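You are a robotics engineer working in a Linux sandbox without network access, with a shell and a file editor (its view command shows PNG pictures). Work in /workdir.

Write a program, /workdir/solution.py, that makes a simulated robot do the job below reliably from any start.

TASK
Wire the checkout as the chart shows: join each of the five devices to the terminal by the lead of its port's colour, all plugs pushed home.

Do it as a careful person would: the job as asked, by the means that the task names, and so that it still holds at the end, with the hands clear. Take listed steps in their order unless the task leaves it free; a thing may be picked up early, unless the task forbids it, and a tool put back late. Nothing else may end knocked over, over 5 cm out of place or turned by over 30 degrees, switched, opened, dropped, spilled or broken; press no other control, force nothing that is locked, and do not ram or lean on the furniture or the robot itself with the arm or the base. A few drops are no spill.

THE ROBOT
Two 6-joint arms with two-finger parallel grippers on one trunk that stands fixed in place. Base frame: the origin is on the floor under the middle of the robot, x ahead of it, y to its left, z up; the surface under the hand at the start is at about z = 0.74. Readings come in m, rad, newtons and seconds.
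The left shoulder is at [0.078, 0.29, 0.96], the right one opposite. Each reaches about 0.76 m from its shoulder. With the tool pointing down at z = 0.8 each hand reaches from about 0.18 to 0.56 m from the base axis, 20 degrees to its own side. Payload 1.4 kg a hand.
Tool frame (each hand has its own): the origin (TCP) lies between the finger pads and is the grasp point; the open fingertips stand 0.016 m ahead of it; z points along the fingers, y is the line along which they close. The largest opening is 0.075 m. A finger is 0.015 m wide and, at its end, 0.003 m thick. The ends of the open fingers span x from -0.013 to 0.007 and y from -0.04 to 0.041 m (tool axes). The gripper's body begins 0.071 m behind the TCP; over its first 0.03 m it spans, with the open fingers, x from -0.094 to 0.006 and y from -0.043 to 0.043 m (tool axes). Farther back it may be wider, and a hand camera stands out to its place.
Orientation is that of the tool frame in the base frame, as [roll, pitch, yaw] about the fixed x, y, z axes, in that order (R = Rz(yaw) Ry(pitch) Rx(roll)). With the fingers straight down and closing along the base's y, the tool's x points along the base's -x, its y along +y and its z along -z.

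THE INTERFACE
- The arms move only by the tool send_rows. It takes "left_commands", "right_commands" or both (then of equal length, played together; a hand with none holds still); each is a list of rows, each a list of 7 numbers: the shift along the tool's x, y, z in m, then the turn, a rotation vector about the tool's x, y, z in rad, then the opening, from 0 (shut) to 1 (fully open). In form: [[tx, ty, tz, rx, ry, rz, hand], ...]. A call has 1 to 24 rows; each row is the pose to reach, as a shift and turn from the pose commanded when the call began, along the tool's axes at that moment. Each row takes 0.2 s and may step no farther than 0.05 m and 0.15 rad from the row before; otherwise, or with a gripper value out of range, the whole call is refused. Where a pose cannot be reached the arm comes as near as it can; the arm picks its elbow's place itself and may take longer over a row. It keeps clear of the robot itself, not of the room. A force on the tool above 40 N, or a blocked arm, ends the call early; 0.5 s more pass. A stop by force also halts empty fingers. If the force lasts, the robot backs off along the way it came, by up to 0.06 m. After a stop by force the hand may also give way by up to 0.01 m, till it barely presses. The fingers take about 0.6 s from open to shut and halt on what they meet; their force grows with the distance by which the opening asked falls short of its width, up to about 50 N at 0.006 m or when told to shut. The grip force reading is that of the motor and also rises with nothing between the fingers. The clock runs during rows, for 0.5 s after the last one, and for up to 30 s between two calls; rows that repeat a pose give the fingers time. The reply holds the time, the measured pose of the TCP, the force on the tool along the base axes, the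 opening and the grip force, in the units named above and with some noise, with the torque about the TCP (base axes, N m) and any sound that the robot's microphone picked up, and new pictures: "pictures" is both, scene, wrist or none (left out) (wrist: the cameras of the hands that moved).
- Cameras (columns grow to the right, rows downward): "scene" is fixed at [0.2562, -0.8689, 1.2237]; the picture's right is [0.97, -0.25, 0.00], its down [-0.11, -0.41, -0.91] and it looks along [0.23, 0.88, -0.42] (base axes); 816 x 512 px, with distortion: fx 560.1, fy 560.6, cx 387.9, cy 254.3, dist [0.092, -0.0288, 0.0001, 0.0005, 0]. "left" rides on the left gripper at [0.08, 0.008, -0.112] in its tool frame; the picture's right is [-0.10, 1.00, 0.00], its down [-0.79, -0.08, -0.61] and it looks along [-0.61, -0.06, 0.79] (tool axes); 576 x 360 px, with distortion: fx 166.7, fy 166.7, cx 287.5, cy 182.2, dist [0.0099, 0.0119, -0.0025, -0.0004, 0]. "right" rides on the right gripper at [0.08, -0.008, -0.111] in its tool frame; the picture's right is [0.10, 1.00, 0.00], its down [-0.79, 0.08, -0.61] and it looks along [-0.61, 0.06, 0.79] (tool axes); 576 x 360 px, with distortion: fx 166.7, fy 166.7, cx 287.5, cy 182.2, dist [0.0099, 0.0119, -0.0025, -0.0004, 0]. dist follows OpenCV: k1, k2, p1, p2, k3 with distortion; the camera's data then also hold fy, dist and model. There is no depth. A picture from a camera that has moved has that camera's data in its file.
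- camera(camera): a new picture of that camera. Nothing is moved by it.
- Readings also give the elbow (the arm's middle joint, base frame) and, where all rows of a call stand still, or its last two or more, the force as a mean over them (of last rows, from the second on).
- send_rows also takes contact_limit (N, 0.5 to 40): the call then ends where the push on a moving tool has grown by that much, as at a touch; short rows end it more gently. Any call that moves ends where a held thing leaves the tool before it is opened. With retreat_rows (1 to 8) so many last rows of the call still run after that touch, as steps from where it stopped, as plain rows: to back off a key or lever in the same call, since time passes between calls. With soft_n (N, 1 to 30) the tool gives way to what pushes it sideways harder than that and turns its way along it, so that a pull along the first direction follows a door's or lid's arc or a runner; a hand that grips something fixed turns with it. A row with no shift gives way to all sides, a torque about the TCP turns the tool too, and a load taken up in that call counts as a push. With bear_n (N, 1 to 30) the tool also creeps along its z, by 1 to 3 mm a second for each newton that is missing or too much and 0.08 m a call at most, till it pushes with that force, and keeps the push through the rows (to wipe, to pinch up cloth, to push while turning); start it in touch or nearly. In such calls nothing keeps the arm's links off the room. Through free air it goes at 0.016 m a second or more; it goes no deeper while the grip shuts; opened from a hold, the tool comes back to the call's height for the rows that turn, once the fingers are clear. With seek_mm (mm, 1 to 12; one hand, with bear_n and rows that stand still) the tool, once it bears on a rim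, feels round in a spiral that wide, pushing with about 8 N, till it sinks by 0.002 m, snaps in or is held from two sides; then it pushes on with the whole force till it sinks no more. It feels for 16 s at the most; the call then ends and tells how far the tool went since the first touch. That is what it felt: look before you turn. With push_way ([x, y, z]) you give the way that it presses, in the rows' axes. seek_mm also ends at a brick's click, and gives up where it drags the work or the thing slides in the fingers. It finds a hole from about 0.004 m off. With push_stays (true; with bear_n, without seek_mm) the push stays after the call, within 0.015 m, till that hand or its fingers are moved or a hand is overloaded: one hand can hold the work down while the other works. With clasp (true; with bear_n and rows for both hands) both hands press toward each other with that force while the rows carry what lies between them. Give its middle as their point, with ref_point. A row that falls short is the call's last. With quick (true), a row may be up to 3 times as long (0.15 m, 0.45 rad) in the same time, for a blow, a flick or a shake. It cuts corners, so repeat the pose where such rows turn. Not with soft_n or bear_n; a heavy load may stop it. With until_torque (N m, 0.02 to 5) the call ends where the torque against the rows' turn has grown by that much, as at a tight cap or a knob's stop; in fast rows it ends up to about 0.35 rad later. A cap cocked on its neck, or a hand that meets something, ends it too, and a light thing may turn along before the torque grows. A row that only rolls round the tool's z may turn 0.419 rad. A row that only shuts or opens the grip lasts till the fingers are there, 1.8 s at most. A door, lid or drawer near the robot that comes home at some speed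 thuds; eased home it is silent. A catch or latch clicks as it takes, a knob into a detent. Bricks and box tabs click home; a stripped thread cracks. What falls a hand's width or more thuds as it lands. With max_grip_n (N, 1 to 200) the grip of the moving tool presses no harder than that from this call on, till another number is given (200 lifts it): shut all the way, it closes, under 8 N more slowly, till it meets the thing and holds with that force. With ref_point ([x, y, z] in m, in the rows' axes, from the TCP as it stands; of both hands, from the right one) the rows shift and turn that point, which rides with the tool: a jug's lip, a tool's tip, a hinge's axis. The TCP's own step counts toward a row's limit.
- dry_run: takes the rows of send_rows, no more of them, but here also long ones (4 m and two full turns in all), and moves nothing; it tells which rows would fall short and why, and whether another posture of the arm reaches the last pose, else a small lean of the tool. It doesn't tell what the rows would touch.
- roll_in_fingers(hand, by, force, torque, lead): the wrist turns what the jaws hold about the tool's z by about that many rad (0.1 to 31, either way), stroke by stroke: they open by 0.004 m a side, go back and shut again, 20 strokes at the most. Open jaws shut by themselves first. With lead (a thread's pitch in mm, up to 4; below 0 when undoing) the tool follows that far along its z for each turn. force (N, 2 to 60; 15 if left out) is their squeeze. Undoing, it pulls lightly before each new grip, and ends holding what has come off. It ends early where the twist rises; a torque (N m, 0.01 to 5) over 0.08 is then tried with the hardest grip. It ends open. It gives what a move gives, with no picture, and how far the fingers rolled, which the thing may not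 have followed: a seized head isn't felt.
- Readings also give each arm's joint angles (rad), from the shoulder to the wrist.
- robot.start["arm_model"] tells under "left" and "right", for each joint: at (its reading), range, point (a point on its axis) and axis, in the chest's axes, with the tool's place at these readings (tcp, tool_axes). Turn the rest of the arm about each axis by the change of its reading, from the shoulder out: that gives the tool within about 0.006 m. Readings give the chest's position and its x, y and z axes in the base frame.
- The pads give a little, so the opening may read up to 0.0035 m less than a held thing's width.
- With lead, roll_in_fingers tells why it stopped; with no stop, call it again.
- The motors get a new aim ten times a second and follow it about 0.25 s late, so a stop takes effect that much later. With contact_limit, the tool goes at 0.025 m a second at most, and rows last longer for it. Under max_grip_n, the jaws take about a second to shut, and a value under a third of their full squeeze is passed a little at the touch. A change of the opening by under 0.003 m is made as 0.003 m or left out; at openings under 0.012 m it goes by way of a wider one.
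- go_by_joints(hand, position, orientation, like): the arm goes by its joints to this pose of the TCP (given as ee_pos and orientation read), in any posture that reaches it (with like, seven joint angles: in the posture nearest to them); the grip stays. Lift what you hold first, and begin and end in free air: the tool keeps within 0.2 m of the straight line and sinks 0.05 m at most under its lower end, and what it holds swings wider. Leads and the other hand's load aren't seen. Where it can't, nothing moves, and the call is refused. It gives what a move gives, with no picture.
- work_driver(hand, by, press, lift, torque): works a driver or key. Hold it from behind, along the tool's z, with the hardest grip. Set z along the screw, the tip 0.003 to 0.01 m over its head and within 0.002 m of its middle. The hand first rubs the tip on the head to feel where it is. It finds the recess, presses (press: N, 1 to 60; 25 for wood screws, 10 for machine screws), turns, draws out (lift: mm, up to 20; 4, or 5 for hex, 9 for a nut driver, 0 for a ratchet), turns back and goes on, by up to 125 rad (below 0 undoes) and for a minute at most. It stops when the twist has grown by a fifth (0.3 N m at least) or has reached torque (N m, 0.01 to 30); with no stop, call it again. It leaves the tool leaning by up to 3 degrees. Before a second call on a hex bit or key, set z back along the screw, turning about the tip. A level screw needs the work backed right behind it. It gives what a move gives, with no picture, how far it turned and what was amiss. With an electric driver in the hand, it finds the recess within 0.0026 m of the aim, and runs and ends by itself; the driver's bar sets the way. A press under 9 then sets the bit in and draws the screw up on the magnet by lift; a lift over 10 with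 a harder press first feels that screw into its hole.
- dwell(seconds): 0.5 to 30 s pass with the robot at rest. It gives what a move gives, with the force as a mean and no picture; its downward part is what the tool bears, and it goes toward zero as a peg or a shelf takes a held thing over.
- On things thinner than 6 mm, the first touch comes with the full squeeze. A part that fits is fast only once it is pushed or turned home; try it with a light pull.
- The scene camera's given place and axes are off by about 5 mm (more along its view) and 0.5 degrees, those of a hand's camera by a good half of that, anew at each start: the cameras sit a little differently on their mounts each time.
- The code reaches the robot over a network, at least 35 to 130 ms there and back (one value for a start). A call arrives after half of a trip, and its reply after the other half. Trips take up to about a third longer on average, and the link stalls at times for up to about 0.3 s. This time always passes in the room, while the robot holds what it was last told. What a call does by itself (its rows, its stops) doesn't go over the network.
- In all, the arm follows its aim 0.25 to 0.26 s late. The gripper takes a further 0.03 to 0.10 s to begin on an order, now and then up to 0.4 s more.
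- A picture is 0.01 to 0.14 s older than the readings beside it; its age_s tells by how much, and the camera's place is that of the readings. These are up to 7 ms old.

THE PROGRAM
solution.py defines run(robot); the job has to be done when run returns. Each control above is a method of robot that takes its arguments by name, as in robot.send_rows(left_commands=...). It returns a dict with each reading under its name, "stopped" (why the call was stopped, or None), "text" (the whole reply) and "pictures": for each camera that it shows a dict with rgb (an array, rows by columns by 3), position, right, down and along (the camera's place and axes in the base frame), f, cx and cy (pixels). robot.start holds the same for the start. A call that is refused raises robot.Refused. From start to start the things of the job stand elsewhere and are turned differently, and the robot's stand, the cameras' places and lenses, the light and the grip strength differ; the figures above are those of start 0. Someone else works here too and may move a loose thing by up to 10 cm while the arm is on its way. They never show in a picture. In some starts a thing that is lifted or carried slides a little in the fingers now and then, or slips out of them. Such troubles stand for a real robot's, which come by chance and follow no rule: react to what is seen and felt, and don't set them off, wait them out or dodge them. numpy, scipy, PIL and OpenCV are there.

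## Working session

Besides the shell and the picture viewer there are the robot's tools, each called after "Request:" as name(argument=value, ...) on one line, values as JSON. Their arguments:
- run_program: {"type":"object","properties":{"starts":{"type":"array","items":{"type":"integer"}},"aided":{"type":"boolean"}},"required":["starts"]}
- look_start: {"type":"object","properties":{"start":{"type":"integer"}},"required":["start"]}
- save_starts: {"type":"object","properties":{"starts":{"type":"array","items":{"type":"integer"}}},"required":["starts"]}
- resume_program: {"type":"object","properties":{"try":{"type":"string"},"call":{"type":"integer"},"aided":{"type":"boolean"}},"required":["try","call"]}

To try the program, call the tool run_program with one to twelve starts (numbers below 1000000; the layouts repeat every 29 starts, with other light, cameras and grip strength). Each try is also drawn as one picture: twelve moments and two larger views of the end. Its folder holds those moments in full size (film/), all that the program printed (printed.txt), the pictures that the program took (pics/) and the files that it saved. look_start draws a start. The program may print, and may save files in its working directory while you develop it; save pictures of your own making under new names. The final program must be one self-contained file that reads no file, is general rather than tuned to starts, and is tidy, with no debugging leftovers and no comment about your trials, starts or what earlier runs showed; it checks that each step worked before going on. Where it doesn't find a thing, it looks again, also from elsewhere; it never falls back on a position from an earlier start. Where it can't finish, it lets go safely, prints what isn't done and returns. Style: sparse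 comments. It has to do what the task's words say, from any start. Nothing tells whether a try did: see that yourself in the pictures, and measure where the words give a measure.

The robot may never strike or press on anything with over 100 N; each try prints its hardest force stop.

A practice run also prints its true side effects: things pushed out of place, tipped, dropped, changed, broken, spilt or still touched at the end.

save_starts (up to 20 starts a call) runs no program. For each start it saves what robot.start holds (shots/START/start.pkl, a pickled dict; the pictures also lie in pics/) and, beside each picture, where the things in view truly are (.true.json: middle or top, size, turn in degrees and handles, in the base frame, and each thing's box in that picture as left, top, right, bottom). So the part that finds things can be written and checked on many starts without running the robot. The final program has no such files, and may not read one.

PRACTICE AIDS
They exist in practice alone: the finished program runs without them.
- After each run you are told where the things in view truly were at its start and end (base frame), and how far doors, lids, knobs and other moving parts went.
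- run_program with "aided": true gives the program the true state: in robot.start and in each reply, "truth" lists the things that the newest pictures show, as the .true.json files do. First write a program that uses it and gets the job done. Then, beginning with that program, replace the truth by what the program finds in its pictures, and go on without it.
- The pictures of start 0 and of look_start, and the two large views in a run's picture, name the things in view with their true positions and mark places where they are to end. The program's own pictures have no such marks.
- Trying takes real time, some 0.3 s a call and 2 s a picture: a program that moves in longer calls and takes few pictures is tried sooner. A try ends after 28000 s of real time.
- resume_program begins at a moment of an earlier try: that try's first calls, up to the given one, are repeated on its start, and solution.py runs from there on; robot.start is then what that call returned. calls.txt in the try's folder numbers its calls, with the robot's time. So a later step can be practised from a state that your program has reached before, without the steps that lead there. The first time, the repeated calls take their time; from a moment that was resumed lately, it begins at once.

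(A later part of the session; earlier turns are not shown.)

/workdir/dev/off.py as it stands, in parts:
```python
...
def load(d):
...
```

View /workdir/tmp/a.png

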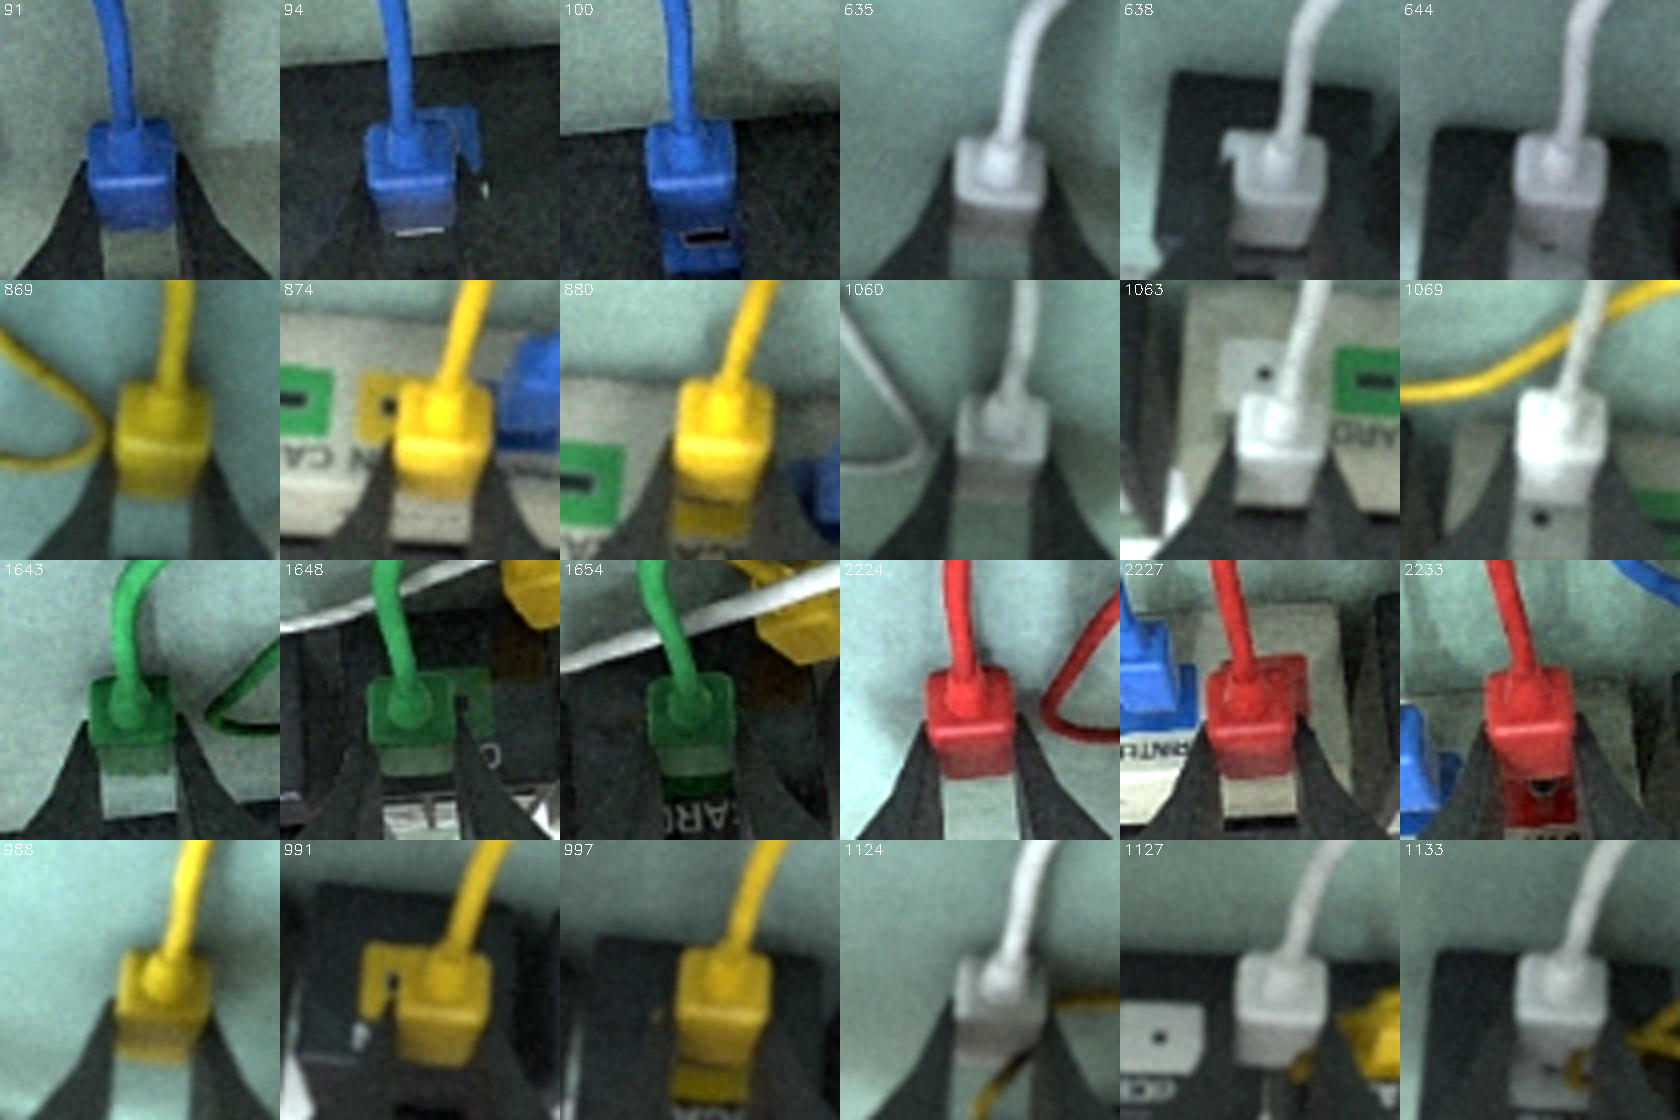

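```bash
cd /workdir; python3 - <<'E'
import pickle,numpy as np
D=pickle.load(open('runs/018_start0/log.pkl','rb'))
last={}
for r in D['log'][926:]:
    if 'call' not in r: continue
    for t in r.get('truth',[]):
        if t['name']=='yellow plug':
            k='A' if t['centre'][1]>-0.06 else 'B'
            c=np.array(t['centre'])
            if k not in last or np.abs(c-last[k]).max()>0.0015:
                if k=='A' or r['call']>1040: print(r['call'],k,t['centre'],t['yaw'],t['tilt'],'L',r['left_ee_pos'],'R',r['right_ee_pos'],r['right_force'])
                last[k]=c
E
```

```text
926 A [0.501, -0.001, 0.774] -89.0 89 L [0.3342, 0.364, 0.9734] R [0.5027, 0.0, 0.792] [-9.5, -3.0, -0.8]
929 A [0.504, -0.001, 0.774] -89.0 89 L [0.3342, 0.3639, 0.9734] R [0.5088, -0.0007, 0.7934] [-21.6, -6.6, -1.7]
930 A [0.508, 0.0, 0.774] -89.0 90 L [0.3343, 0.3639, 0.9734] R [0.5091, 0.0008, 0.7915] [-3.3, 0.2, -2.8]
1043 B [0.504, -0.226, 0.773] -89.0 93 L [0.3361, 0.3597, 0.9796] R [0.4995, -0.2263, 0.7935] [-11.0, -1.2, 2.2]
1046 B [0.508, -0.225, 0.773] -89.0 93 L [0.3363, 0.3597, 0.9796] R [0.5019, -0.2259, 0.7926] [-0.1, -0.4, -2.9]
1125 B [0.508, -0.224, 0.775] -93.0 87 L [0.3363, 0.3596, 0.9798] R [0.4191, -0.1932, 0.8015] [0.8, -2.2, -5.7]
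1126 A [0.508, -0.005, 0.774] -75.0 90 L [0.3363, 0.3596, 0.9798] R [0.4457, -0.2821, 0.8173] [-2.6, 5.5, -2.0]
1126 B [0.508, -0.229, 0.775] -80.0 87 L [0.3363, 0.3596, 0.9798] R [0.4457, -0.2821, 0.8173] [-2.6, 5.5, -2.0]
1128 A [0.5, -0.049, 0.748] -65.0 90 L [0.3363, 0.3597, 0.9798] R [0.4608, -0.3051, 0.7973] [-5.7, -0.1, 2.6]
1128 B [0.507, -0.232, 0.775] -71.0 89 L [0.3363, 0.3597, 0.9798] R [0.4608, -0.3051, 0.7973] [-5.7, -0.1, 2.6]
1129 B [0.5, -0.074, 0.748] -68.0 90 L [0.3363, 0.3596, 0.9798] R [0.4714, -0.3224, 0.7952] [-5.2, -8.0, 5.4]
1129 B [0.506, -0.25, 0.752] -34.0 76 L [0.3363, 0.3596, 0.9798] R [0.4714, -0.3224, 0.7952] [-5.2, -8.0, 5.4]
1130 B [0.5, -0.077, 0.748] -67.0 90 L [0.3363, 0.3597, 0.9798] R [0.4788, -0.3197, 0.796] [-7.6, 4.8, 1.9]
1130 B [0.508, -0.248, 0.752] -29.0 75 L [0.3363, 0.3597, 0.9798] R [0.4788, -0.3197, 0.796] [-7.6, 4.8, 1.9]
1131 B [0.5, -0.078, 0.748] -66.0 90 L [0.3363, 0.3597, 0.9798] R [0.4797, -0.3108, 0.7936] [-3.0, 1.2, 1.0]
1131 B [0.509, -0.239, 0.751] -27.0 77 L [0.3363, 0.3597, 0.9798] R [0.4797, -0.3108, 0.7936] [-3.0, 1.2, 1.0]
1132 B [0.5, -0.079, 0.748] -64.0 90 L [0.3363, 0.3596, 0.9798] R [0.4836, -0.3063, 0.7924] [-4.3, 1.9, 1.4]
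1132 B [0.51, -0.234, 0.751] -22.0 78 L [0.3363, 0.3596, 0.9798] R [0.4836, -0.3063, 0.7924] [-4.3, 1.9, 1.4]
1133 B [0.5, -0.079, 0.748] -64.0 90 L [0.3363, 0.3596, 0.9798] R [0.4834, -0.3067, 0.7923] [-6.5, 0.7, 2.4]
1133 B [0.51, -0.236, 0.752] -20.0 76 L [0.3363, 0.3596, 0.9798] R [0.4834, -0.3067, 0.7923] [-6.5, 0.7, 2.4]
1134 B [0.5, -0.079, 0.748] -64.0 90 L [0.3363, 0.3597, 0.9798] R [0.4844, -0.3048, 0.7917] [-4.9, -0.6, 0.1]
1134 B [0.511, -0.233, 0.752] -20.0 77 L [0.3363, 0.3597, 0.9798] R [0.4844, -0.3048, 0.7917] [-4.9, -0.6, 0.1]
1135 B [0.5, -0.079, 0.748] -64.0 90 L [0.3363, 0.3597, 0.9798] R [0.4867, -0.3051, 0.7926] [-4.0, 2.2, 1.6]
1135 B [0.511, -0.232, 0.752] -19.0 76 L [0.3363, 0.3597, 0.9798] R [0.4867, -0.3051, 0.7926] [-4.0, 2.2, 1.6]
1136 B [0.5, -0.079, 0.748] -66.0 90 L [0.3363, 0.3597, 0.9798] R [0.4872, -0.3049, 0.7921] [-4.4, -3.2, 2.0]
1136 B [0.511, -0.232, 0.752] -16.0 76 L [0.3363, 0.3597, 0.9798] R [0.4872, -0.3049, 0.7921] [-4.4, -3.2, 2.0]
1137 B [0.5, -0.078, 0.748] -66.0 90 L [0.3363, 0.3597, 0.9798] R [0.4871, -0.3054, 0.7916] [-4.9, -0.1, 0.2]
1137 B [0.511, -0.233, 0.751] -17.0 78 L [0.3363, 0.3597, 0.9798] R [0.4871, -0.3054, 0.7916] [-4.9, -0.1, 0.2]
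1138 B [0.5, -0.078, 0.748] -66.0 90 L [0.3363, 0.3597, 0.9798] R [0.4871, -0.3054, 0.7916] [-1.9, -1.2, 1.1]
1138 B [0.511, -0.233, 0.751] -17.0 78 L [0.3363, 0.3597, 0.9798] R [0.4871, -0.3054, 0.7916] [-1.9, -1.2, 1.1]
1139 B [0.5, -0.078, 0.748] -66.0 90 L [0.3363, 0.3597, 0.9798] R [0.4872, -0.3054, 0.7917] [-7.0, 0.0, 1.0]
1139 B [0.511, -0.233, 0.751] -17.0 78 L [0.3363, 0.3597, 0.9798] R [0.4872, -0.3054, 0.7917] [-7.0, 0.0, 1.0]
1140 B [0.5, -0.078, 0.748] -66.0 90 L [0.3363, 0.3596, 0.9798] R [0.4872, -0.3052, 0.79] [-6.5, -0.1, 2.3]
1140 B [0.511, -0.233, 0.751] -17.0 80 L [0.3363, 0.3596, 0.9798] R [0.4872, -0.3052, 0.79] [-6.5, -0.1, 2.3]
1141 B [0.5, -0.078, 0.748] -66.0 90 L [0.3363, 0.3597, 0.9798] R [0.4874, -0.3061, 0.7902] [1.0, -0.7, 0.1]
1141 B [0.511, -0.233, 0.751] -17.0 80 L [0.3363, 0.3597, 0.9798] R [0.4874, -0.3061, 0.7902] [1.0, -0.7, 0.1]
1142 B [0.5, -0.078, 0.748] -66.0 90 L [0.3363, 0.3597, 0.9798] R [0.4874, -0.3059, 0.7901] [-3.4, 1.2, 0.6]
1142 B [0.511, -0.233, 0.751] -17.0 80 L [0.3363, 0.3597, 0.9798] R [0.4874, -0.3059, 0.7901] [-3.4, 1.2, 0.6]
1143 B [0.5, -0.078, 0.748] -66.0 90 L [0.3363, 0.3597, 0.9798] R [0.4876, -0.3057, 0.7902] [-4.0, -0.1, 0.4]
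1143 B [0.511, -0.233, 0.751] -17.0 80 L [0.3363, 0.3597, 0.9798] R [0.4876, -0.3057, 0.7902] [-4.0, -0.1, 0.4]
1144 B [0.5, -0.078, 0.748] -66.0 90 L [0.3363, 0.3597, 0.9798] R [0.4877, -0.3052, 0.7903] [-1.7, -1.2, 1.5]
1144 B [0.511, -0.233, 0.751] -17.0 80 L [0.3363, 0.3597, 0.9798] R [0.4877, -0.3052, 0.7903] [-1.7, -1.2, 1.5]
1145 B [0.5, -0.078, 0.748] -66.0 90 L [0.3363, 0.3597, 0.9798] R [0.4877, -0.3059, 0.7903] [-5.5, 0.4, 0.9]
1145 B [0.511, -0.233, 0.751] -17.0 80 L [0.3363, 0.3597, 0.9798] R [0.4877, -0.3059, 0.7903] [-5.5, 0.4, 0.9]
1146 B [0.5, -0.078, 0.748] -66.0 90 L [0.3363, 0.3597, 0.9798] R [0.4878, -0.3059, 0.7903] [-5.3, 0.3, 1.0]
1146 B [0.511, -0.233, 0.751] -17.0 80 L [0.3363, 0.3597, 0.9798] R [0.4878, -0.3059, 0.7903] [-5.3, 0.3, 1.0]
1147 B [0.5, -0.078, 0.748] -66.0 90 L [0.3363, 0.3597, 0.9798] R [0.4878, -0.3059, 0.7903] [-6.6, 0.8, 1.1]
1147 B [0.511, -0.233, 0.751] -17.0 80 L [0.3363, 0.3597, 0.9798] R [0.4878, -0.3059, 0.7903] [-6.6, 0.8, 1.1]
1148 B [0.5, -0.078, 0.748] -66.0 90 L [0.3363, 0.3597, 0.9798] R [0.4879, -0.3064, 0.7901] [-7.9, 0.1, 2.9]
1148 B [0.511, -0.233, 0.751] -17.0 80 L [0.3363, 0.3597, 0.9798] R [0.4879, -0.3064, 0.7901] [-7.9, 0.1, 2.9]
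1149 B [0.5, -0.078, 0.748] -66.0 90 L [0.3363, 0.3597, 0.9798] R [0.488, -0.3068, 0.7903] [-4.3, 0.1, 0.8]
1149 B [0.511, -0.233, 0.751] -17.0 80 L [0.3363, 0.3597, 0.9798] R [0.488, -0.3068, 0.7903] [-4.3, 0.1, 0.8]
1150 B [0.5, -0.078, 0.748] -66.0 90 L [0.3363, 0.3597, 0.9798] R [0.488, -0.3066, 0.7903] [-6.5, -0.6, 1.0]
1150 B [0.511, -0.233, 0.751] -17.0 80 L [0.3363, 0.3597, 0.9798] R [0.488, -0.3066, 0.7903] [-6.5, -0.6, 1.0]
1151 B [0.5, -0.078, 0.748] -66.0 90 L [0.3363, 0.3597, 0.9798] R [0.4879, -0.307, 0.7904] [-6.2, 0.6, 2.2]
1151 B [0.511, -0.233, 0.751] -17.0 80 L [0.3363, 0.3597, 0.9798] R [0.4879, -0.307, 0.7904] [-6.2, 0.6, 2.2]
1152 B [0.5, -0.078, 0.748] -66.0 90 L [0.3363, 0.3597, 0.9798] R [0.4879, -0.3071, 0.7905] [-4.0, 0.7, 1.5]
1152 B [0.511, -0.233, 0.751] -17.0 80 L [0.3363, 0.3597, 0.9798] R [0.4879, -0.3071, 0.7905] [-4.0, 0.7, 1.5]
1153 B [0.5, -0.078, 0.748] -66.0 90 L [0.3363, 0.3597, 0.9798] R [0.4879, -0.307, 0.7904] [-4.7, 1.1, 2.3]
1153 B [0.511, -0.233, 0.751] -17.0 80 L [0.3363, 0.3597, 0.9798] R [0.4879, -0.307, 0.7904] [-4.7, 1.1, 2.3]
1154 B [0.5, -0.078, 0.748] -66.0 90 L [0.3363, 0.3597, 0.9798] R [0.4879, -0.307, 0.7904] [-5.1, 0.1, 1.4]
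1154 B [0.511, -0.233, 0.751] -17.0 80 L [0.3363, 0.3597, 0.9798] R [0.4879, -0.307, 0.7904] [-5.1, 0.1, 1.4]
1155 B [0.5, -0.078, 0.748] -66.0 90 L [0.3363, 0.3597, 0.9798] R [0.4868, -0.3074, 0.7969] [3.9, 0.3, -2.3]
1155 B [0.511, -0.235, 0.752] -17.0 74 L [0.3363, 0.3597, 0.9798] R [0.4868, -0.3074, 0.7969] [3.9, 0.3, -2.3]
1156 B [0.5, -0.078, 0.748] -66.0 90 L [0.3364, 0.3596, 0.9798] R [0.4745, -0.3067, 0.819] [0.3, 0.1, -4.6]
1156 B [0.508, -0.249, 0.757] -30.0 53 L [0.3364, 0.3596, 0.9798] R [0.4745, -0.3067, 0.819] [0.3, 0.1, -4.6]
1157 B [0.5, -0.078, 0.748] -66.0 90 L [0.3363, 0.3597, 0.9798] R [0.4657, -0.3069, 0.8224] [5.3, 1.3, -2.2]
1157 B [0.504, -0.255, 0.758] -32.0 49 L [0.3363, 0.3597, 0.9798] R [0.4657, -0.3069, 0.8224] [5.3, 1.3, -2.2]
1158 B [0.5, -0.078, 0.748] -66.0 90 L [0.3363, 0.3597, 0.9798] R [0.4656, -0.3069, 0.8223] [3.6, 0.8, -1.3]
1158 B [0.507, -0.257, 0.758] -36.0 48 L [0.3363, 0.3597, 0.9798] R [0.4656, -0.3069, 0.8223] [3.6, 0.8, -1.3]
1159 B [0.5, -0.078, 0.748] -66.0 90 L [0.3363, 0.3597, 0.9798] R [0.4625, -0.3071, 0.7988] [0.5, 0.5, 2.4]
1159 B [0.506, -0.243, 0.753] -39.0 70 L [0.3363, 0.3597, 0.9798] R [0.4625, -0.3071, 0.7988] [0.5, 0.5, 2.4]
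1160 B [0.5, -0.078, 0.748] -66.0 90 L [0.3363, 0.3597, 0.9798] R [0.4615, -0.3076, 0.7872] [-6.2, 0.1, 3.0]
1160 B [0.505, -0.239, 0.75] -39.0 81 L [0.3363, 0.3597, 0.9798] R [0.4615, -0.3076, 0.7872] [-6.2, 0.1, 3.0]
1161 B [0.5, -0.078, 0.748] -66.0 90 L [0.3363, 0.3597, 0.9798] R [0.4739, -0.3088, 0.7917] [-1.1, 0.9, 3.1]
1161 B [0.508, -0.237, 0.751] -29.0 77 L [0.3363, 0.3597, 0.9798] R [0.4739, -0.3088, 0.7917] [-1.1, 0.9, 3.1]
1162 B [0.5, -0.078, 0.748] -66.0 90 L [0.3363, 0.3597, 0.9798] R [0.4766, -0.3095, 0.7899] [-6.6, 1.4, 1.6]
1162 B [0.509, -0.237, 0.751] -26.0 79 L [0.3363, 0.3597, 0.9798] R [0.4766, -0.3095, 0.7899] [-6.6, 1.4, 1.6]
1163 B [0.5, -0.078, 0.748] -66.0 90 L [0.3363, 0.3597, 0.9798] R [0.4821, -0.3093, 0.7915] [-4.3, 1.3, -0.1]
1163 B [0.51, -0.236, 0.751] -22.0 78 L [0.3363, 0.3597, 0.9798] R [0.4821, -0.3093, 0.7915] [-4.3, 1.3, -0.1]
1164 B [0.5, -0.078, 0.748] -66.0 90 L [0.3363, 0.3597, 0.9798] R [0.4821, -0.3093, 0.7916] [-3.3, 0.9, 1.3]
1164 B [0.51, -0.236, 0.751] -22.0 78 L [0.3363, 0.3597, 0.9798] R [0.4821, -0.3093, 0.7916] [-3.3, 0.9, 1.3]
1165 B [0.5, -0.078, 0.748] -66.0 90 L [0.3363, 0.3597, 0.9798] R [0.4832, -0.3088, 0.7916] [-4.9, 1.2, 1.0]
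1165 B [0.51, -0.236, 0.751] -21.0 78 L [0.3363, 0.3597, 0.9798] R [0.4832, -0.3088, 0.7916] [-4.9, 1.2, 1.0]
1166 B [0.5, -0.078, 0.748] -66.0 90 L [0.3363, 0.3597, 0.9798] R [0.4844, -0.3085, 0.7912] [-5.7, 0.1, 2.4]
1166 B [0.511, -0.236, 0.751] -20.0 78 L [0.3363, 0.3597, 0.9798] R [0.4844, -0.3085, 0.7912] [-5.7, 0.1, 2.4]
1167 B [0.5, -0.078, 0.748] -66.0 90 L [0.3364, 0.3597, 0.9798] R [0.4859, -0.308, 0.7913] [-4.3, 0.3, 1.3]
1167 B [0.511, -0.236, 0.751] -18.0 78 L [0.3364, 0.3597, 0.9798] R [0.4859, -0.308, 0.7913] [-4.3, 0.3, 1.3]
1168 B [0.5, -0.078, 0.748] -66.0 90 L [0.3364, 0.3597, 0.9799] R [0.4867, -0.3073, 0.7905] [-6.8, -0.7, 1.2]
1168 B [0.511, -0.235, 0.751] -18.0 80 L [0.3364, 0.3597, 0.9799] R [0.4867, -0.3073, 0.7905] [-6.8, -0.7, 1.2]
1169 B [0.5, -0.078, 0.748] -66.0 90 L [0.3364, 0.3597, 0.9799] R [0.4867, -0.3074, 0.7905] [-4.7, 0.0, 0.2]
1169 B [0.511, -0.235, 0.751] -18.0 79 L [0.3364, 0.3597, 0.9799] R [0.4867, -0.3074, 0.7905] [-4.7, 0.0, 0.2]
1170 B [0.5, -0.078, 0.748] -66.0 90 L [0.3364, 0.3597, 0.9799] R [0.4866, -0.3067, 0.7896] [-3.9, -0.2, 2.0]
1170 B [0.511, -0.234, 0.751] -18.0 80 L [0.3364, 0.3597, 0.9799] R [0.4866, -0.3067, 0.7896] [-3.9, -0.2, 2.0]
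1171 B [0.5, -0.078, 0.748] -66.0 90 L [0.3364, 0.3597, 0.9799] R [0.4869, -0.3063, 0.7893] [-4.4, -0.5, 0.5]
1171 B [0.511, -0.234, 0.751] -18.0 80 L [0.3364, 0.3597, 0.9799] R [0.4869, -0.3063, 0.7893] [-4.4, -0.5, 0.5]
1172 B [0.5, -0.078, 0.748] -66.0 90 L [0.3364, 0.3596, 0.9799] R [0.4872, -0.3061, 0.7897] [-3.4, -1.3, 0.3]
1172 B [0.511, -0.233, 0.751] -18.0 80 L [0.3364, 0.3596, 0.9799] R [0.4872, -0.3061, 0.7897] [-3.4, -1.3, 0.3]
1173 B [0.5, -0.078, 0.748] -66.0 90 L [0.3364, 0.3597, 0.9799] R [0.4872, -0.3061, 0.7898] [-0.1, -0.7, -0.3]
1173 B [0.511, -0.233, 0.751] -18.0 80 L [0.3364, 0.3597, 0.9799] R [0.4872, -0.3061, 0.7898] [-0.1, -0.7, -0.3]
1174 B [0.5, -0.078, 0.748] -66.0 90 L [0.3364, 0.3597, 0.9799] R [0.4872, -0.3065, 0.7898] [-3.0, 1.0, -0.2]
1174 B [0.511, -0.233, 0.751] -18.0 80 L [0.3364, 0.3597, 0.9799] R [0.4872, -0.3065, 0.7898] [-3.0, 1.0, -0.2]
1175 B [0.499, -0.078, 0.748] -68.0 90 L [0.3364, 0.3597, 0.9799] R [0.4872, -0.3078, 0.7899] [-1.9, 1.3, 2.4]
1175 B [0.511, -0.233, 0.751] -18.0 80 L [0.3364, 0.3597, 0.9799] R [0.4872, -0.3078, 0.7899] [-1.9, 1.3, 2.4]
1176 B [0.499, -0.078, 0.748] -68.0 90 L [0.3363, 0.3597, 0.9799] R [0.4872, -0.3092, 0.7895] [-1.5, 1.4, 0.9]
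1176 B [0.511, -0.235, 0.751] -18.0 80 L [0.3363, 0.3597, 0.9799] R [0.4872, -0.3092, 0.7895] [-1.5, 1.4, 0.9]
1177 B [0.499, -0.078, 0.748] -68.0 90 L [0.3364, 0.3597, 0.9799] R [0.4871, -0.3088, 0.7893] [-2.2, -1.4, -3.3]
1177 B [0.511, -0.236, 0.75] -19.0 81 L [0.3364, 0.3597, 0.9799] R [0.4871, -0.3088, 0.7893] [-2.2, -1.4, -3.3]
1178 B [0.499, -0.078, 0.748] -68.0 90 L [0.3364, 0.3597, 0.9799] R [0.4871, -0.3079, 0.7894] [-5.6, -8.2, 2.1]
1178 B [0.511, -0.235, 0.751] -18.0 80 L [0.3364, 0.3597, 0.9799] R [0.4871, -0.3079, 0.7894] [-5.6, -8.2, 2.1]
1179 B [0.499, -0.078, 0.748] -68.0 90 L [0.3364, 0.3597, 0.9799] R [0.4872, -0.3076, 0.7895] [-6.4, 11.7, 2.9]
1179 B [0.511, -0.234, 0.75] -18.0 81 L [0.3364, 0.3597, 0.9799] R [0.4872, -0.3076, 0.7895] [-6.4, 11.7, 2.9]
1180 B [0.499, -0.078, 0.748] -68.0 90 L [0.3364, 0.3597, 0.9799] R [0.4871, -0.3066, 0.7895] [-5.5, -0.2, 1.3]
1180 B [0.511, -0.233, 0.751] -18.0 80 L [0.3364, 0.3597, 0.9799] R [0.4871, -0.3066, 0.7895] [-5.5, -0.2, 1.3]
1181 B [0.499, -0.078, 0.748] -68.0 90 L [0.3364, 0.3597, 0.9799] R [0.4874, -0.305, 0.789] [-5.7, 2.5, 2.1]
1181 B [0.511, -0.232, 0.75] -18.0 81 L [0.3364, 0.3597, 0.9799] R [0.4874, -0.305, 0.789] [-5.7, 2.5, 2.1]
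1182 B [0.497, -0.068, 0.748] -41.0 90 L [0.3363, 0.3598, 0.9799] R [0.4802, -0.2842, 0.7861] [0.8, 0.3, 1.0]
1182 B [0.472, -0.254, 0.75] -33.0 95 L [0.3363, 0.3598, 0.9799] R [0.4802, -0.2842, 0.7861] [0.8, 0.3, 1.0]
1183 B [0.497, -0.068, 0.748] -40.0 90 L [0.3364, 0.3597, 0.9799] R [0.4803, -0.2846, 0.786] [1.1, 1.0, 0.0]
1183 B [0.472, -0.255, 0.75] -36.0 96 L [0.3364, 0.3597, 0.9799] R [0.4803, -0.2846, 0.786] [1.1, 1.0, 0.0]
1184 B [0.499, -0.069, 0.748] -40.0 90 L [0.3364, 0.3597, 0.9799] R [0.4803, -0.2847, 0.786] [0.6, 0.2, -1.0]
1184 B [0.471, -0.255, 0.75] -40.0 95 L [0.3364, 0.3597, 0.9799] R [0.4803, -0.2847, 0.786] [0.6, 0.2, -1.0]
1185 B [0.502, -0.113, 0.748] -56.0 90 L [0.3364, 0.3597, 0.9799] R [0.4724, -0.306, 0.7891] [3.7, 1.2, -2.4]
1185 B [0.533, -0.383, 0.75] 34.0 82 L [0.3364, 0.3597, 0.9799] R [0.4724, -0.306, 0.7891] [3.7, 1.2, -2.4]
1186 B [0.502, -0.115, 0.748] -59.0 90 L [0.3363, 0.3597, 0.9799] R [0.4696, -0.3073, 0.8164] [5.0, 1.1, -3.6]
1186 B [0.561, -0.357, 0.75] 77.0 82 L [0.3363, 0.3597, 0.9799] R [0.4696, -0.3073, 0.8164] [5.0, 1.1, -3.6]
1187 B [0.502, -0.115, 0.748] -59.0 90 L [0.3364, 0.3597, 0.9799] R [0.4666, -0.3101, 0.8251] [3.8, 1.5, -1.3]
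1187 B [0.561, -0.357, 0.75] 77.0 82 L [0.3364, 0.3597, 0.9799] R [0.4666, -0.3101, 0.8251] [3.8, 1.5, -1.3]
1188 B [0.502, -0.115, 0.748] -59.0 90 L [0.3364, 0.3597, 0.9799] R [0.4666, -0.3102, 0.825] [4.1, 0.8, -1.7]
1188 B [0.561, -0.357, 0.75] 77.0 82 L [0.3364, 0.3597, 0.9799] R [0.4666, -0.3102, 0.825] [4.1, 0.8, -1.7]
1189 B [0.502, -0.115, 0.748] -59.0 90 L [0.3364, 0.3597, 0.9799] R [0.4557, -0.3088, 0.7991] [0.1, 0.0, 1.8]
1189 B [0.561, -0.357, 0.75] 77.0 82 L [0.3364, 0.3597, 0.9799] R [0.4557, -0.3088, 0.7991] [0.1, 0.0, 1.8]
1190 B [0.502, -0.115, 0.748] -59.0 90 L [0.3364, 0.3597, 0.9799] R [0.4536, -0.3079, 0.7889] [-3.8, 0.2, 2.1]
1190 B [0.561, -0.357, 0.75] 77.0 82 L [0.3364, 0.3597, 0.9799] R [0.4536, -0.3079, 0.7889] [-3.8, 0.2, 2.1]
1191 B [0.502, -0.115, 0.748] -59.0 90 L [0.3364, 0.3597, 0.9799] R [0.4665, -0.3084, 0.7951] [-1.4, 0.2, 1.8]
1191 B [0.561, -0.357, 0.75] 77.0 82 L [0.3364, 0.3597, 0.9799] R [0.4665, -0.3084, 0.7951] [-1.4, 0.2, 1.8]
1192 B [0.502, -0.115, 0.748] -59.0 90 L [0.3364, 0.3597, 0.9799] R [0.4722, -0.3073, 0.7947] [-3.8, -0.2, 0.8]
< truncated lines 138-2872 >
...1]
2560 B [0.503, -0.113, 0.748] -66.0 90 L [0.337, 0.3545, 0.9765] R [0.3433, -0.3446, 0.9682] [3.2, 1.5, 2.2]
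2560 B [0.561, -0.357, 0.75] 76.0 81 L [0.337, 0.3545, 0.9765] R [0.3433, -0.3446, 0.9682] [3.2, 1.5, 2.2]
2561 B [0.503, -0.113, 0.748] -66.0 90 L [0.422, 0.1924, 0.8765] R [0.3432, -0.3448, 0.9681] [3.3, 0.4, 3.1]
2561 B [0.561, -0.357, 0.75] 76.0 81 L [0.422, 0.1924, 0.8765] R [0.3432, -0.3448, 0.9681] [3.3, 0.4, 3.1]
2562 B [0.503, -0.113, 0.748] -66.0 90 L [0.4224, 0.1919, 0.8764] R [0.3432, -0.3448, 0.9681] [3.4, 0.0, 1.8]
2562 B [0.561, -0.357, 0.75] 76.0 81 L [0.4224, 0.1919, 0.8764] R [0.3432, -0.3448, 0.9681] [3.4, 0.0, 1.8]
2563 B [0.503, -0.113, 0.748] -66.0 90 L [0.3384, 0.3578, 0.9775] R [0.3431, -0.3448, 0.968] [2.9, 1.0, 0.8]
2563 B [0.561, -0.357, 0.75] 76.0 81 L [0.3384, 0.3578, 0.9775] R [0.3431, -0.3448, 0.968] [2.9, 1.0, 0.8]
2564 B [0.503, -0.113, 0.748] -66.0 90 L [0.3375, 0.3587, 0.9775] R [0.4206, -0.4543, 0.8884] [-6.9, 4.7, -1.4]
2564 B [0.561, -0.357, 0.75] 76.0 81 L [0.3375, 0.3587, 0.9775] R [0.4206, -0.4543, 0.8884] [-6.9, 4.7, -1.4]
2565 B [0.503, -0.113, 0.748] -66.0 90 L [0.3375, 0.3587, 0.9775] R [0.4213, -0.455, 0.8876] [-5.0, 3.1, -2.3]
2565 B [0.561, -0.357, 0.75] 76.0 81 L [0.3375, 0.3587, 0.9775] R [0.4213, -0.455, 0.8876] [-5.0, 3.1, -2.3]
2566 B [0.503, -0.113, 0.748] -66.0 90 L [0.3373, 0.3587, 0.9774] R [0.343, -0.3588, 0.9678] [1.9, -2.2, 2.1]
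2566 B [0.561, -0.357, 0.75] 76.0 81 L [0.3373, 0.3587, 0.9774] R [0.343, -0.3588, 0.9678] [1.9, -2.2, 2.1]
2567 B [0.503, -0.113, 0.748] -66.0 90 L [0.4132, 0.3303, 0.8788] R [0.343, -0.3587, 0.9678] [2.9, -1.3, 2.4]
2567 B [0.561, -0.357, 0.75] 76.0 81 L [0.4132, 0.3303, 0.8788] R [0.343, -0.3587, 0.9678] [2.9, -1.3, 2.4]
2568 B [0.503, -0.113, 0.748] -66.0 90 L [0.4135, 0.3303, 0.8788] R [0.3429, -0.3586, 0.9678] [3.7, -1.8, 1.8]
2568 B [0.561, -0.357, 0.75] 76.0 81 L [0.4135, 0.3303, 0.8788] R [0.3429, -0.3586, 0.9678] [3.7, -1.8, 1.8]
2569 B [0.503, -0.113, 0.748] -66.0 90 L [0.3356, 0.3608, 0.9763] R [0.3428, -0.3584, 0.9677] [3.4, -2.5, 1.7]
2569 B [0.561, -0.357, 0.75] 76.0 81 L [0.3356, 0.3608, 0.9763] R [0.3428, -0.3584, 0.9677] [3.4, -2.5, 1.7]
2570 B [0.503, -0.113, 0.748] -66.0 90 L [0.3354, 0.361, 0.9762] R [0.4116, -0.1247, 0.8512] [-6.0, -4.7, -0.3]
2570 B [0.561, -0.357, 0.75] 76.0 81 L [0.3354, 0.361, 0.9762] R [0.4116, -0.1247, 0.8512] [-6.0, -4.7, -0.3]
2571 B [0.503, -0.113, 0.748] -66.0 90 L [0.3354, 0.361, 0.9762] R [0.4134, -0.1136, 0.8298] [-0.4, -1.8, 1.5]
2571 B [0.561, -0.357, 0.75] 76.0 81 L [0.3354, 0.361, 0.9762] R [0.4134, -0.1136, 0.8298] [-0.4, -1.8, 1.5]
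2572 B [0.503, -0.113, 0.748] -66.0 90 L [0.3353, 0.361, 0.9761] R [0.4132, -0.1136, 0.8295] [-0.2, -0.9, 2.7]
2572 B [0.561, -0.357, 0.75] 76.0 81 L [0.3353, 0.361, 0.9761] R [0.4132, -0.1136, 0.8295] [-0.2, -0.9, 2.7]
2573 B [0.503, -0.113, 0.748] -66.0 90 L [0.3352, 0.361, 0.9761] R [0.4109, -0.1149, 0.8354] [-0.1, -0.8, -4.1]
2573 B [0.561, -0.357, 0.75] 76.0 81 L [0.3352, 0.361, 0.9761] R [0.4109, -0.1149, 0.8354] [-0.1, -0.8, -4.1]
2574 B [0.503, -0.113, 0.748] -66.0 90 L [0.3351, 0.3611, 0.976] R [0.4206, -0.1283, 0.8817] [-5.3, -0.7, -0.8]
2574 B [0.561, -0.357, 0.75] 76.0 81 L [0.3351, 0.3611, 0.976] R [0.4206, -0.1283, 0.8817] [-5.3, -0.7, -0.8]
2575 B [0.503, -0.113, 0.748] -66.0 90 L [0.3351, 0.3611, 0.9759] R [0.4207, -0.1284, 0.8817] [-6.1, -2.1, -0.7]
2575 B [0.561, -0.357, 0.75] 76.0 81 L [0.3351, 0.3611, 0.9759] R [0.4207, -0.1284, 0.8817] [-6.1, -2.1, -0.7]
2576 B [0.503, -0.113, 0.748] -66.0 90 L [0.335, 0.3612, 0.9755] R [0.4745, -0.0586, 0.8855] [-13.1, -6.8, -1.5]
2576 B [0.561, -0.357, 0.75] 76.0 81 L [0.335, 0.3612, 0.9755] R [0.4745, -0.0586, 0.8855] [-13.1, -6.8, -1.5]
2577 B [0.503, -0.113, 0.748] -66.0 90 L [0.335, 0.3612, 0.9755] R [0.4756, -0.0582, 0.8824] [-12.4, -6.1, -2.9]
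2577 B [0.561, -0.357, 0.75] 76.0 81 L [0.335, 0.3612, 0.9755] R [0.4756, -0.0582, 0.8824] [-12.4, -6.1, -2.9]
2578 B [0.503, -0.113, 0.748] -66.0 90 L [0.3349, 0.3611, 0.9754] R [0.4772, -0.2016, 0.8785] [12.2, 1.8, 1.2]
2578 B [0.561, -0.357, 0.75] 76.0 81 L [0.3349, 0.3611, 0.9754] R [0.4772, -0.2016, 0.8785] [12.2, 1.8, 1.2]
2579 B [0.503, -0.113, 0.748] -66.0 90 L [0.3348, 0.3612, 0.9754] R [0.4751, -0.2031, 0.8775] [7.4, 2.0, 1.4]
2579 B [0.561, -0.357, 0.75] 76.0 81 L [0.3348, 0.3612, 0.9754] R [0.4751, -0.2031, 0.8775] [7.4, 2.0, 1.4]
2580 B [0.503, -0.113, 0.748] -66.0 90 L [0.3346, 0.3611, 0.9755] R [0.3617, -0.0796, 0.8755] [2.5, 1.5, -0.4]
2580 B [0.561, -0.357, 0.75] 76.0 81 L [0.3346, 0.3611, 0.9755] R [0.3617, -0.0796, 0.8755] [2.5, 1.5, -0.4]
2581 B [0.503, -0.113, 0.748] -66.0 90 L [0.3346, 0.3611, 0.9755] R [0.3597, -0.0804, 0.8752] [5.1, 2.1, 0.2]
2581 B [0.561, -0.357, 0.75] 76.0 81 L [0.3346, 0.3611, 0.9755] R [0.3597, -0.0804, 0.8752] [5.1, 2.1, 0.2]
2582 B [0.503, -0.113, 0.748] -66.0 90 L [0.3345, 0.361, 0.9754] R [0.3524, -0.1719, 0.8739] [3.7, 2.4, -0.2]
2582 B [0.561, -0.357, 0.75] 76.0 81 L [0.3345, 0.361, 0.9754] R [0.3524, -0.1719, 0.8739] [3.7, 2.4, -0.2]
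2583 B [0.503, -0.113, 0.748] -66.0 90 L [0.3345, 0.3611, 0.9754] R [0.3524, -0.1722, 0.8738] [5.5, 1.5, 0.5]
2583 B [0.561, -0.357, 0.75] 76.0 81 L [0.3345, 0.3611, 0.9754] R [0.3524, -0.1722, 0.8738] [5.5, 1.5, 0.5]
2584 B [0.503, -0.113, 0.748] -66.0 90 L [0.3343, 0.3608, 0.9756] R [0.3428, -0.3507, 0.9662] [0.9, 2.3, -0.1]
2584 B [0.561, -0.357, 0.75] 76.0 81 L [0.3343, 0.3608, 0.9756] R [0.3428, -0.3507, 0.9662] [0.9, 2.3, -0.1]
2585 B [0.503, -0.113, 0.748] -66.0 90 L [0.4227, 0.0387, 0.8779] R [0.3422, -0.3513, 0.9664] [3.6, -0.2, 1.8]
2585 B [0.561, -0.357, 0.75] 76.0 81 L [0.4227, 0.0387, 0.8779] R [0.3422, -0.3513, 0.9664] [3.6, -0.2, 1.8]
2586 B [0.503, -0.113, 0.748] -66.0 90 L [0.423, 0.0383, 0.8781] R [0.3422, -0.3513, 0.9663] [3.8, -0.2, 1.2]
2586 B [0.561, -0.357, 0.75] 76.0 81 L [0.423, 0.0383, 0.8781] R [0.3422, -0.3513, 0.9663] [3.8, -0.2, 1.2]
2587 B [0.503, -0.113, 0.748] -66.0 90 L [0.3382, 0.3589, 0.9755] R [0.342, -0.3513, 0.9662] [2.9, 1.6, 1.4]
2587 B [0.561, -0.357, 0.75] 76.0 81 L [0.3382, 0.3589, 0.9755] R [0.342, -0.3513, 0.9662] [2.9, 1.6, 1.4]
2588 B [0.503, -0.113, 0.748] -66.0 90 L [0.338, 0.3591, 0.9758] R [0.4225, -0.3269, 0.8857] [-8.5, -0.2, -2.3]
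2588 B [0.561, -0.357, 0.75] 76.0 81 L [0.338, 0.3591, 0.9758] R [0.4225, -0.3269, 0.8857] [-8.5, -0.2, -2.3]
2589 B [0.503, -0.113, 0.748] -66.0 90 L [0.338, 0.3591, 0.9758] R [0.4236, -0.3269, 0.8865] [-6.5, -0.1, -1.3]
2589 B [0.561, -0.357, 0.75] 76.0 81 L [0.338, 0.3591, 0.9758] R [0.4236, -0.3269, 0.8865] [-6.5, -0.1, -1.3]
2590 B [0.503, -0.113, 0.748] -66.0 90 L [0.3379, 0.3591, 0.9758] R [0.3437, -0.3469, 0.9673] [3.7, 0.6, 2.7]
2590 B [0.561, -0.357, 0.75] 76.0 81 L [0.3379, 0.3591, 0.9758] R [0.3437, -0.3469, 0.9673] [3.7, 0.6, 2.7]
2591 B [0.503, -0.113, 0.748] -66.0 90 L [0.42, 0.1821, 0.8815] R [0.3435, -0.3473, 0.9674] [3.8, 0.9, 1.6]
2591 B [0.561, -0.357, 0.75] 76.0 81 L [0.42, 0.1821, 0.8815] R [0.3435, -0.3473, 0.9674] [3.8, 0.9, 1.6]
2592 B [0.503, -0.113, 0.748] -66.0 90 L [0.4202, 0.1821, 0.8815] R [0.3435, -0.3473, 0.9673] [3.8, -0.8, 1.5]
2592 B [0.561, -0.357, 0.75] 76.0 81 L [0.4202, 0.1821, 0.8815] R [0.3435, -0.3473, 0.9673] [3.8, -0.8, 1.5]
2593 B [0.503, -0.113, 0.748] -66.0 90 L [0.338, 0.3574, 0.9753] R [0.3433, -0.3474, 0.9672] [4.3, 0.2, 1.1]
2593 B [0.561, -0.357, 0.75] 76.0 81 L [0.338, 0.3574, 0.9753] R [0.3433, -0.3474, 0.9672] [4.3, 0.2, 1.1]
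2594 B [0.503, -0.113, 0.748] -66.0 90 L [0.3378, 0.3576, 0.9751] R [0.4176, -0.4625, 0.8858] [-7.9, 3.9, -1.9]
2594 B [0.561, -0.357, 0.75] 76.0 81 L [0.3378, 0.3576, 0.9751] R [0.4176, -0.4625, 0.8858] [-7.9, 3.9, -1.9]
2595 B [0.503, -0.113, 0.748] -66.0 90 L [0.3378, 0.3576, 0.9751] R [0.4177, -0.4627, 0.8857] [-6.4, 3.8, -1.0]
2595 B [0.561, -0.357, 0.75] 76.0 81 L [0.3378, 0.3576, 0.9751] R [0.4177, -0.4627, 0.8857] [-6.4, 3.8, -1.0]
2596 B [0.503, -0.113, 0.748] -66.0 90 L [0.3377, 0.3577, 0.975] R [0.3446, -0.3564, 0.9688] [4.2, -3.3, 2.9]
2596 B [0.561, -0.357, 0.75] 76.0 81 L [0.3377, 0.3577, 0.975] R [0.3446, -0.3564, 0.9688] [4.2, -3.3, 2.9]
2597 B [0.503, -0.113, 0.748] -66.0 90 L [0.419, 0.322, 0.8814] R [0.3441, -0.3554, 0.9683] [3.3, -1.6, 2.2]
2597 B [0.561, -0.357, 0.75] 76.0 81 L [0.419, 0.322, 0.8814] R [0.3441, -0.3554, 0.9683] [3.3, -1.6, 2.2]
2598 B [0.503, -0.113, 0.748] -66.0 90 L [0.4195, 0.3218, 0.881] R [0.344, -0.3553, 0.9682] [3.7, -1.3, 1.8]
2598 B [0.561, -0.357, 0.75] 76.0 81 L [0.4195, 0.3218, 0.881] R [0.344, -0.3553, 0.9682] [3.7, -1.3, 1.8]
2599 B [0.503, -0.113, 0.748] -66.0 90 L [0.3394, 0.3598, 0.9741] R [0.344, -0.3552, 0.9682] [2.5, -1.6, 1.8]
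2599 B [0.561, -0.357, 0.75] 76.0 81 L [0.3394, 0.3598, 0.9741] R [0.344, -0.3552, 0.9682] [2.5, -1.6, 1.8]
2600 B [0.503, -0.113, 0.748] -66.0 90 L [0.3379, 0.3598, 0.9735] R [0.4128, -0.1262, 0.8507] [-3.1, -4.3, 0.4]
2600 B [0.561, -0.357, 0.75] 76.0 81 L [0.3379, 0.3598, 0.9735] R [0.4128, -0.1262, 0.8507] [-3.1, -4.3, 0.4]
2601 B [0.503, -0.113, 0.748] -66.0 90 L [0.3379, 0.3599, 0.9735] R [0.4116, -0.1143, 0.8305] [2.7, 0.0, 1.7]
2601 B [0.561, -0.357, 0.75] 76.0 81 L [0.3379, 0.3599, 0.9735] R [0.4116, -0.1143, 0.8305] [2.7, 0.0, 1.7]
2602 B [0.503, -0.113, 0.748] -66.0 90 L [0.3379, 0.3599, 0.9734] R [0.4115, -0.1143, 0.8304] [0.4, -1.3, 2.0]
2602 B [0.561, -0.357, 0.75] 76.0 81 L [0.3379, 0.3599, 0.9734] R [0.4115, -0.1143, 0.8304] [0.4, -1.3, 2.0]
2603 B [0.503, -0.113, 0.748] -66.0 90 L [0.3378, 0.3599, 0.9734] R [0.407, -0.1162, 0.8355] [0.6, 0.5, -3.4]
2603 B [0.561, -0.357, 0.75] 76.0 81 L [0.3378, 0.3599, 0.9734] R [0.407, -0.1162, 0.8355] [0.6, 0.5, -3.4]
2604 B [0.503, -0.113, 0.748] -66.0 90 L [0.3377, 0.36, 0.9733] R [0.4239, -0.1342, 0.8809] [-9.9, -2.7, -1.5]
2604 B [0.561, -0.357, 0.75] 76.0 81 L [0.3377, 0.36, 0.9733] R [0.4239, -0.1342, 0.8809] [-9.9, -2.7, -1.5]
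2605 B [0.503, -0.113, 0.748] -66.0 90 L [0.3376, 0.36, 0.9733] R [0.424, -0.1343, 0.8812] [-6.7, -1.8, -1.8]
2605 B [0.561, -0.357, 0.75] 76.0 81 L [0.3376, 0.36, 0.9733] R [0.424, -0.1343, 0.8812] [-6.7, -1.8, -1.8]
2606 B [0.503, -0.113, 0.748] -66.0 90 L [0.3375, 0.36, 0.9732] R [0.4768, -0.0604, 0.8866] [-10.1, -4.9, -1.7]
2606 B [0.561, -0.357, 0.75] 76.0 81 L [0.3375, 0.36, 0.9732] R [0.4768, -0.0604, 0.8866] [-10.1, -4.9, -1.7]
2607 B [0.503, -0.113, 0.748] -66.0 90 L [0.3375, 0.36, 0.9732] R [0.4799, -0.0583, 0.8856] [-12.9, -6.2, -2.7]
2607 B [0.561, -0.357, 0.75] 76.0 81 L [0.3375, 0.36, 0.9732] R [0.4799, -0.0583, 0.8856] [-12.9, -6.2, -2.7]
2608 B [0.503, -0.113, 0.748] -66.0 90 L [0.3374, 0.3601, 0.9732] R [0.4765, -0.2084, 0.8762] [10.3, 1.7, 1.4]
2608 B [0.561, -0.357, 0.75] 76.0 81 L [0.3374, 0.3601, 0.9732] R [0.4765, -0.2084, 0.8762] [10.3, 1.7, 1.4]
2609 B [0.503, -0.113, 0.748] -66.0 90 L [0.3374, 0.3601, 0.9731] R [0.4757, -0.2096, 0.8754] [8.3, 1.8, 0.3]
2609 B [0.561, -0.357, 0.75] 76.0 81 L [0.3374, 0.3601, 0.9731] R [0.4757, -0.2096, 0.8754] [8.3, 1.8, 0.3]
2610 B [0.503, -0.113, 0.748] -66.0 90 L [0.3374, 0.3603, 0.973] R [0.3622, -0.0866, 0.8748] [7.2, 3.8, -0.4]
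2610 B [0.561, -0.357, 0.75] 76.0 81 L [0.3374, 0.3603, 0.973] R [0.3622, -0.0866, 0.8748] [7.2, 3.8, -0.4]
2611 B [0.503, -0.113, 0.748] -66.0 90 L [0.3373, 0.3604, 0.973] R [0.3616, -0.086, 0.8745] [4.5, 1.9, -0.4]
2611 B [0.561, -0.357, 0.75] 76.0 81 L [0.3373, 0.3604, 0.973] R [0.3616, -0.086, 0.8745] [4.5, 1.9, -0.4]
2612 B [0.503, -0.113, 0.748] -66.0 90 L [0.3373, 0.3604, 0.9729] R [0.3564, -0.1775, 0.8746] [6.0, 2.6, 0.3]
2612 B [0.561, -0.357, 0.75] 76.0 81 L [0.3373, 0.3604, 0.9729] R [0.3564, -0.1775, 0.8746] [6.0, 2.6, 0.3]
2613 B [0.503, -0.113, 0.748] -66.0 90 L [0.3372, 0.3604, 0.9729] R [0.3564, -0.1777, 0.8745] [4.4, 2.8, 0.3]
2613 B [0.561, -0.357, 0.75] 76.0 81 L [0.3372, 0.3604, 0.9729] R [0.3564, -0.1777, 0.8745] [4.4, 2.8, 0.3]
2614 B [0.503, -0.113, 0.748] -66.0 90 L [0.3371, 0.3604, 0.9729] R [0.4144, -0.1286, 0.8445] [6.1, 1.3, 0.2]
2614 B [0.561, -0.357, 0.75] 76.0 81 L [0.3371, 0.3604, 0.9729] R [0.4144, -0.1286, 0.8445] [6.1, 1.3, 0.2]
2615 B [0.503, -0.113, 0.748] -66.0 90 L [0.3371, 0.3604, 0.9728] R [0.4129, -0.1215, 0.8313] [0.9, -0.5, 3.8]
2615 B [0.561, -0.357, 0.75] 76.0 81 L [0.3371, 0.3604, 0.9728] R [0.4129, -0.1215, 0.8313] [0.9, -0.5, 3.8]
2616 B [0.503, -0.113, 0.748] -66.0 90 L [0.3371, 0.3605, 0.9728] R [0.4129, -0.1216, 0.8313] [1.5, 0.7, 3.0]
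2616 B [0.561, -0.357, 0.75] 76.0 81 L [0.3371, 0.3605, 0.9728] R [0.4129, -0.1216, 0.8313] [1.5, 0.7, 3.0]
2617 B [0.503, -0.113, 0.748] -66.0 90 L [0.337, 0.3605, 0.9728] R [0.4082, -0.1234, 0.8363] [-1.0, -1.1, -2.5]
2617 B [0.561, -0.357, 0.75] 76.0 81 L [0.337, 0.3605, 0.9728] R [0.4082, -0.1234, 0.8363] [-1.0, -1.1, -2.5]
2618 B [0.503, -0.113, 0.748] -66.0 90 L [0.337, 0.3605, 0.9728] R [0.5157, -0.254, 0.8648] [-12.8, 0.0, -2.3]
2618 B [0.561, -0.357, 0.75] 76.0 81 L [0.337, 0.3605, 0.9728] R [0.5157, -0.254, 0.8648] [-12.8, 0.0, -2.3]
2619 B [0.503, -0.113, 0.748] -66.0 90 L [0.337, 0.3605, 0.9728] R [0.5168, -0.2558, 0.867] [-8.5, -0.3, -1.8]
2619 B [0.561, -0.357, 0.75] 76.0 81 L [0.337, 0.3605, 0.9728] R [0.5168, -0.2558, 0.867] [-8.5, -0.3, -1.8]
2620 B [0.503, -0.113, 0.748] -66.0 90 L [0.3369, 0.3605, 0.9727] R [0.5322, -0.0292, 0.8685] [-9.9, -4.5, -0.8]
2620 B [0.561, -0.357, 0.75] 76.0 81 L [0.3369, 0.3605, 0.9727] R [0.5322, -0.0292, 0.8685] [-9.9, -4.5, -0.8]
2621 B [0.503, -0.113, 0.748] -66.0 90 L [0.3369, 0.3605, 0.9727] R [0.5281, -0.0297, 0.8677] [-12.5, -7.3, -1.0]
2621 B [0.561, -0.357, 0.75] 76.0 81 L [0.3369, 0.3605, 0.9727] R [0.5281, -0.0297, 0.8677] [-12.5, -7.3, -1.0]
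2622 B [0.503, -0.113, 0.748] -66.0 90 L [0.3366, 0.3605, 0.9726] R [0.3521, -0.3426, 0.9705] [4.3, 0.0, 2.1]
2622 B [0.561, -0.357, 0.75] 76.0 81 L [0.3366, 0.3605, 0.9726] R [0.3521, -0.3426, 0.9705] [4.3, 0.0, 2.1]
2623 B [0.503, -0.113, 0.748] -66.0 90 L [0.5115, 0.116, 0.863] R [0.352, -0.3434, 0.9702] [4.0, 0.5, 0.8]
2623 B [0.561, -0.357, 0.75] 76.0 81 L [0.5115, 0.116, 0.863] R [0.352, -0.3434, 0.9702] [4.0, 0.5, 0.8]
2624 B [0.503, -0.113, 0.748] -66.0 90 L [0.5118, 0.1151, 0.8631] R [0.352, -0.3434, 0.9702] [4.1, 0.3, 0.6]
2624 B [0.561, -0.357, 0.75] 76.0 81 L [0.5118, 0.1151, 0.8631] R [0.352, -0.3434, 0.9702] [4.1, 0.3, 0.6]
2625 B [0.503, -0.113, 0.748] -66.0 90 L [0.5141, 0.2364, 0.8649] R [0.3519, -0.3434, 0.9701] [3.1, 0.8, 0.8]
2625 B [0.561, -0.357, 0.75] 76.0 81 L [0.5141, 0.2364, 0.8649] R [0.3519, -0.3434, 0.9701] [3.1, 0.8, 0.8]
2626 B [0.503, -0.113, 0.748] -66.0 90 L [0.5144, 0.2374, 0.8645] R [0.3519, -0.3435, 0.9701] [3.8, 0.4, 0.4]
2626 B [0.561, -0.357, 0.75] 76.0 81 L [0.5144, 0.2374, 0.8645] R [0.3519, -0.3435, 0.9701] [3.8, 0.4, 0.4]
2627 B [0.503, -0.113, 0.748] -66.0 90 L [0.3396, 0.3629, 0.9772] R [0.3517, -0.3435, 0.97] [3.8, 0.4, 1.7]
2627 B [0.561, -0.357, 0.75] 76.0 81 L [0.3396, 0.3629, 0.9772] R [0.3517, -0.3435, 0.97] [3.8, 0.4, 1.7]
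```

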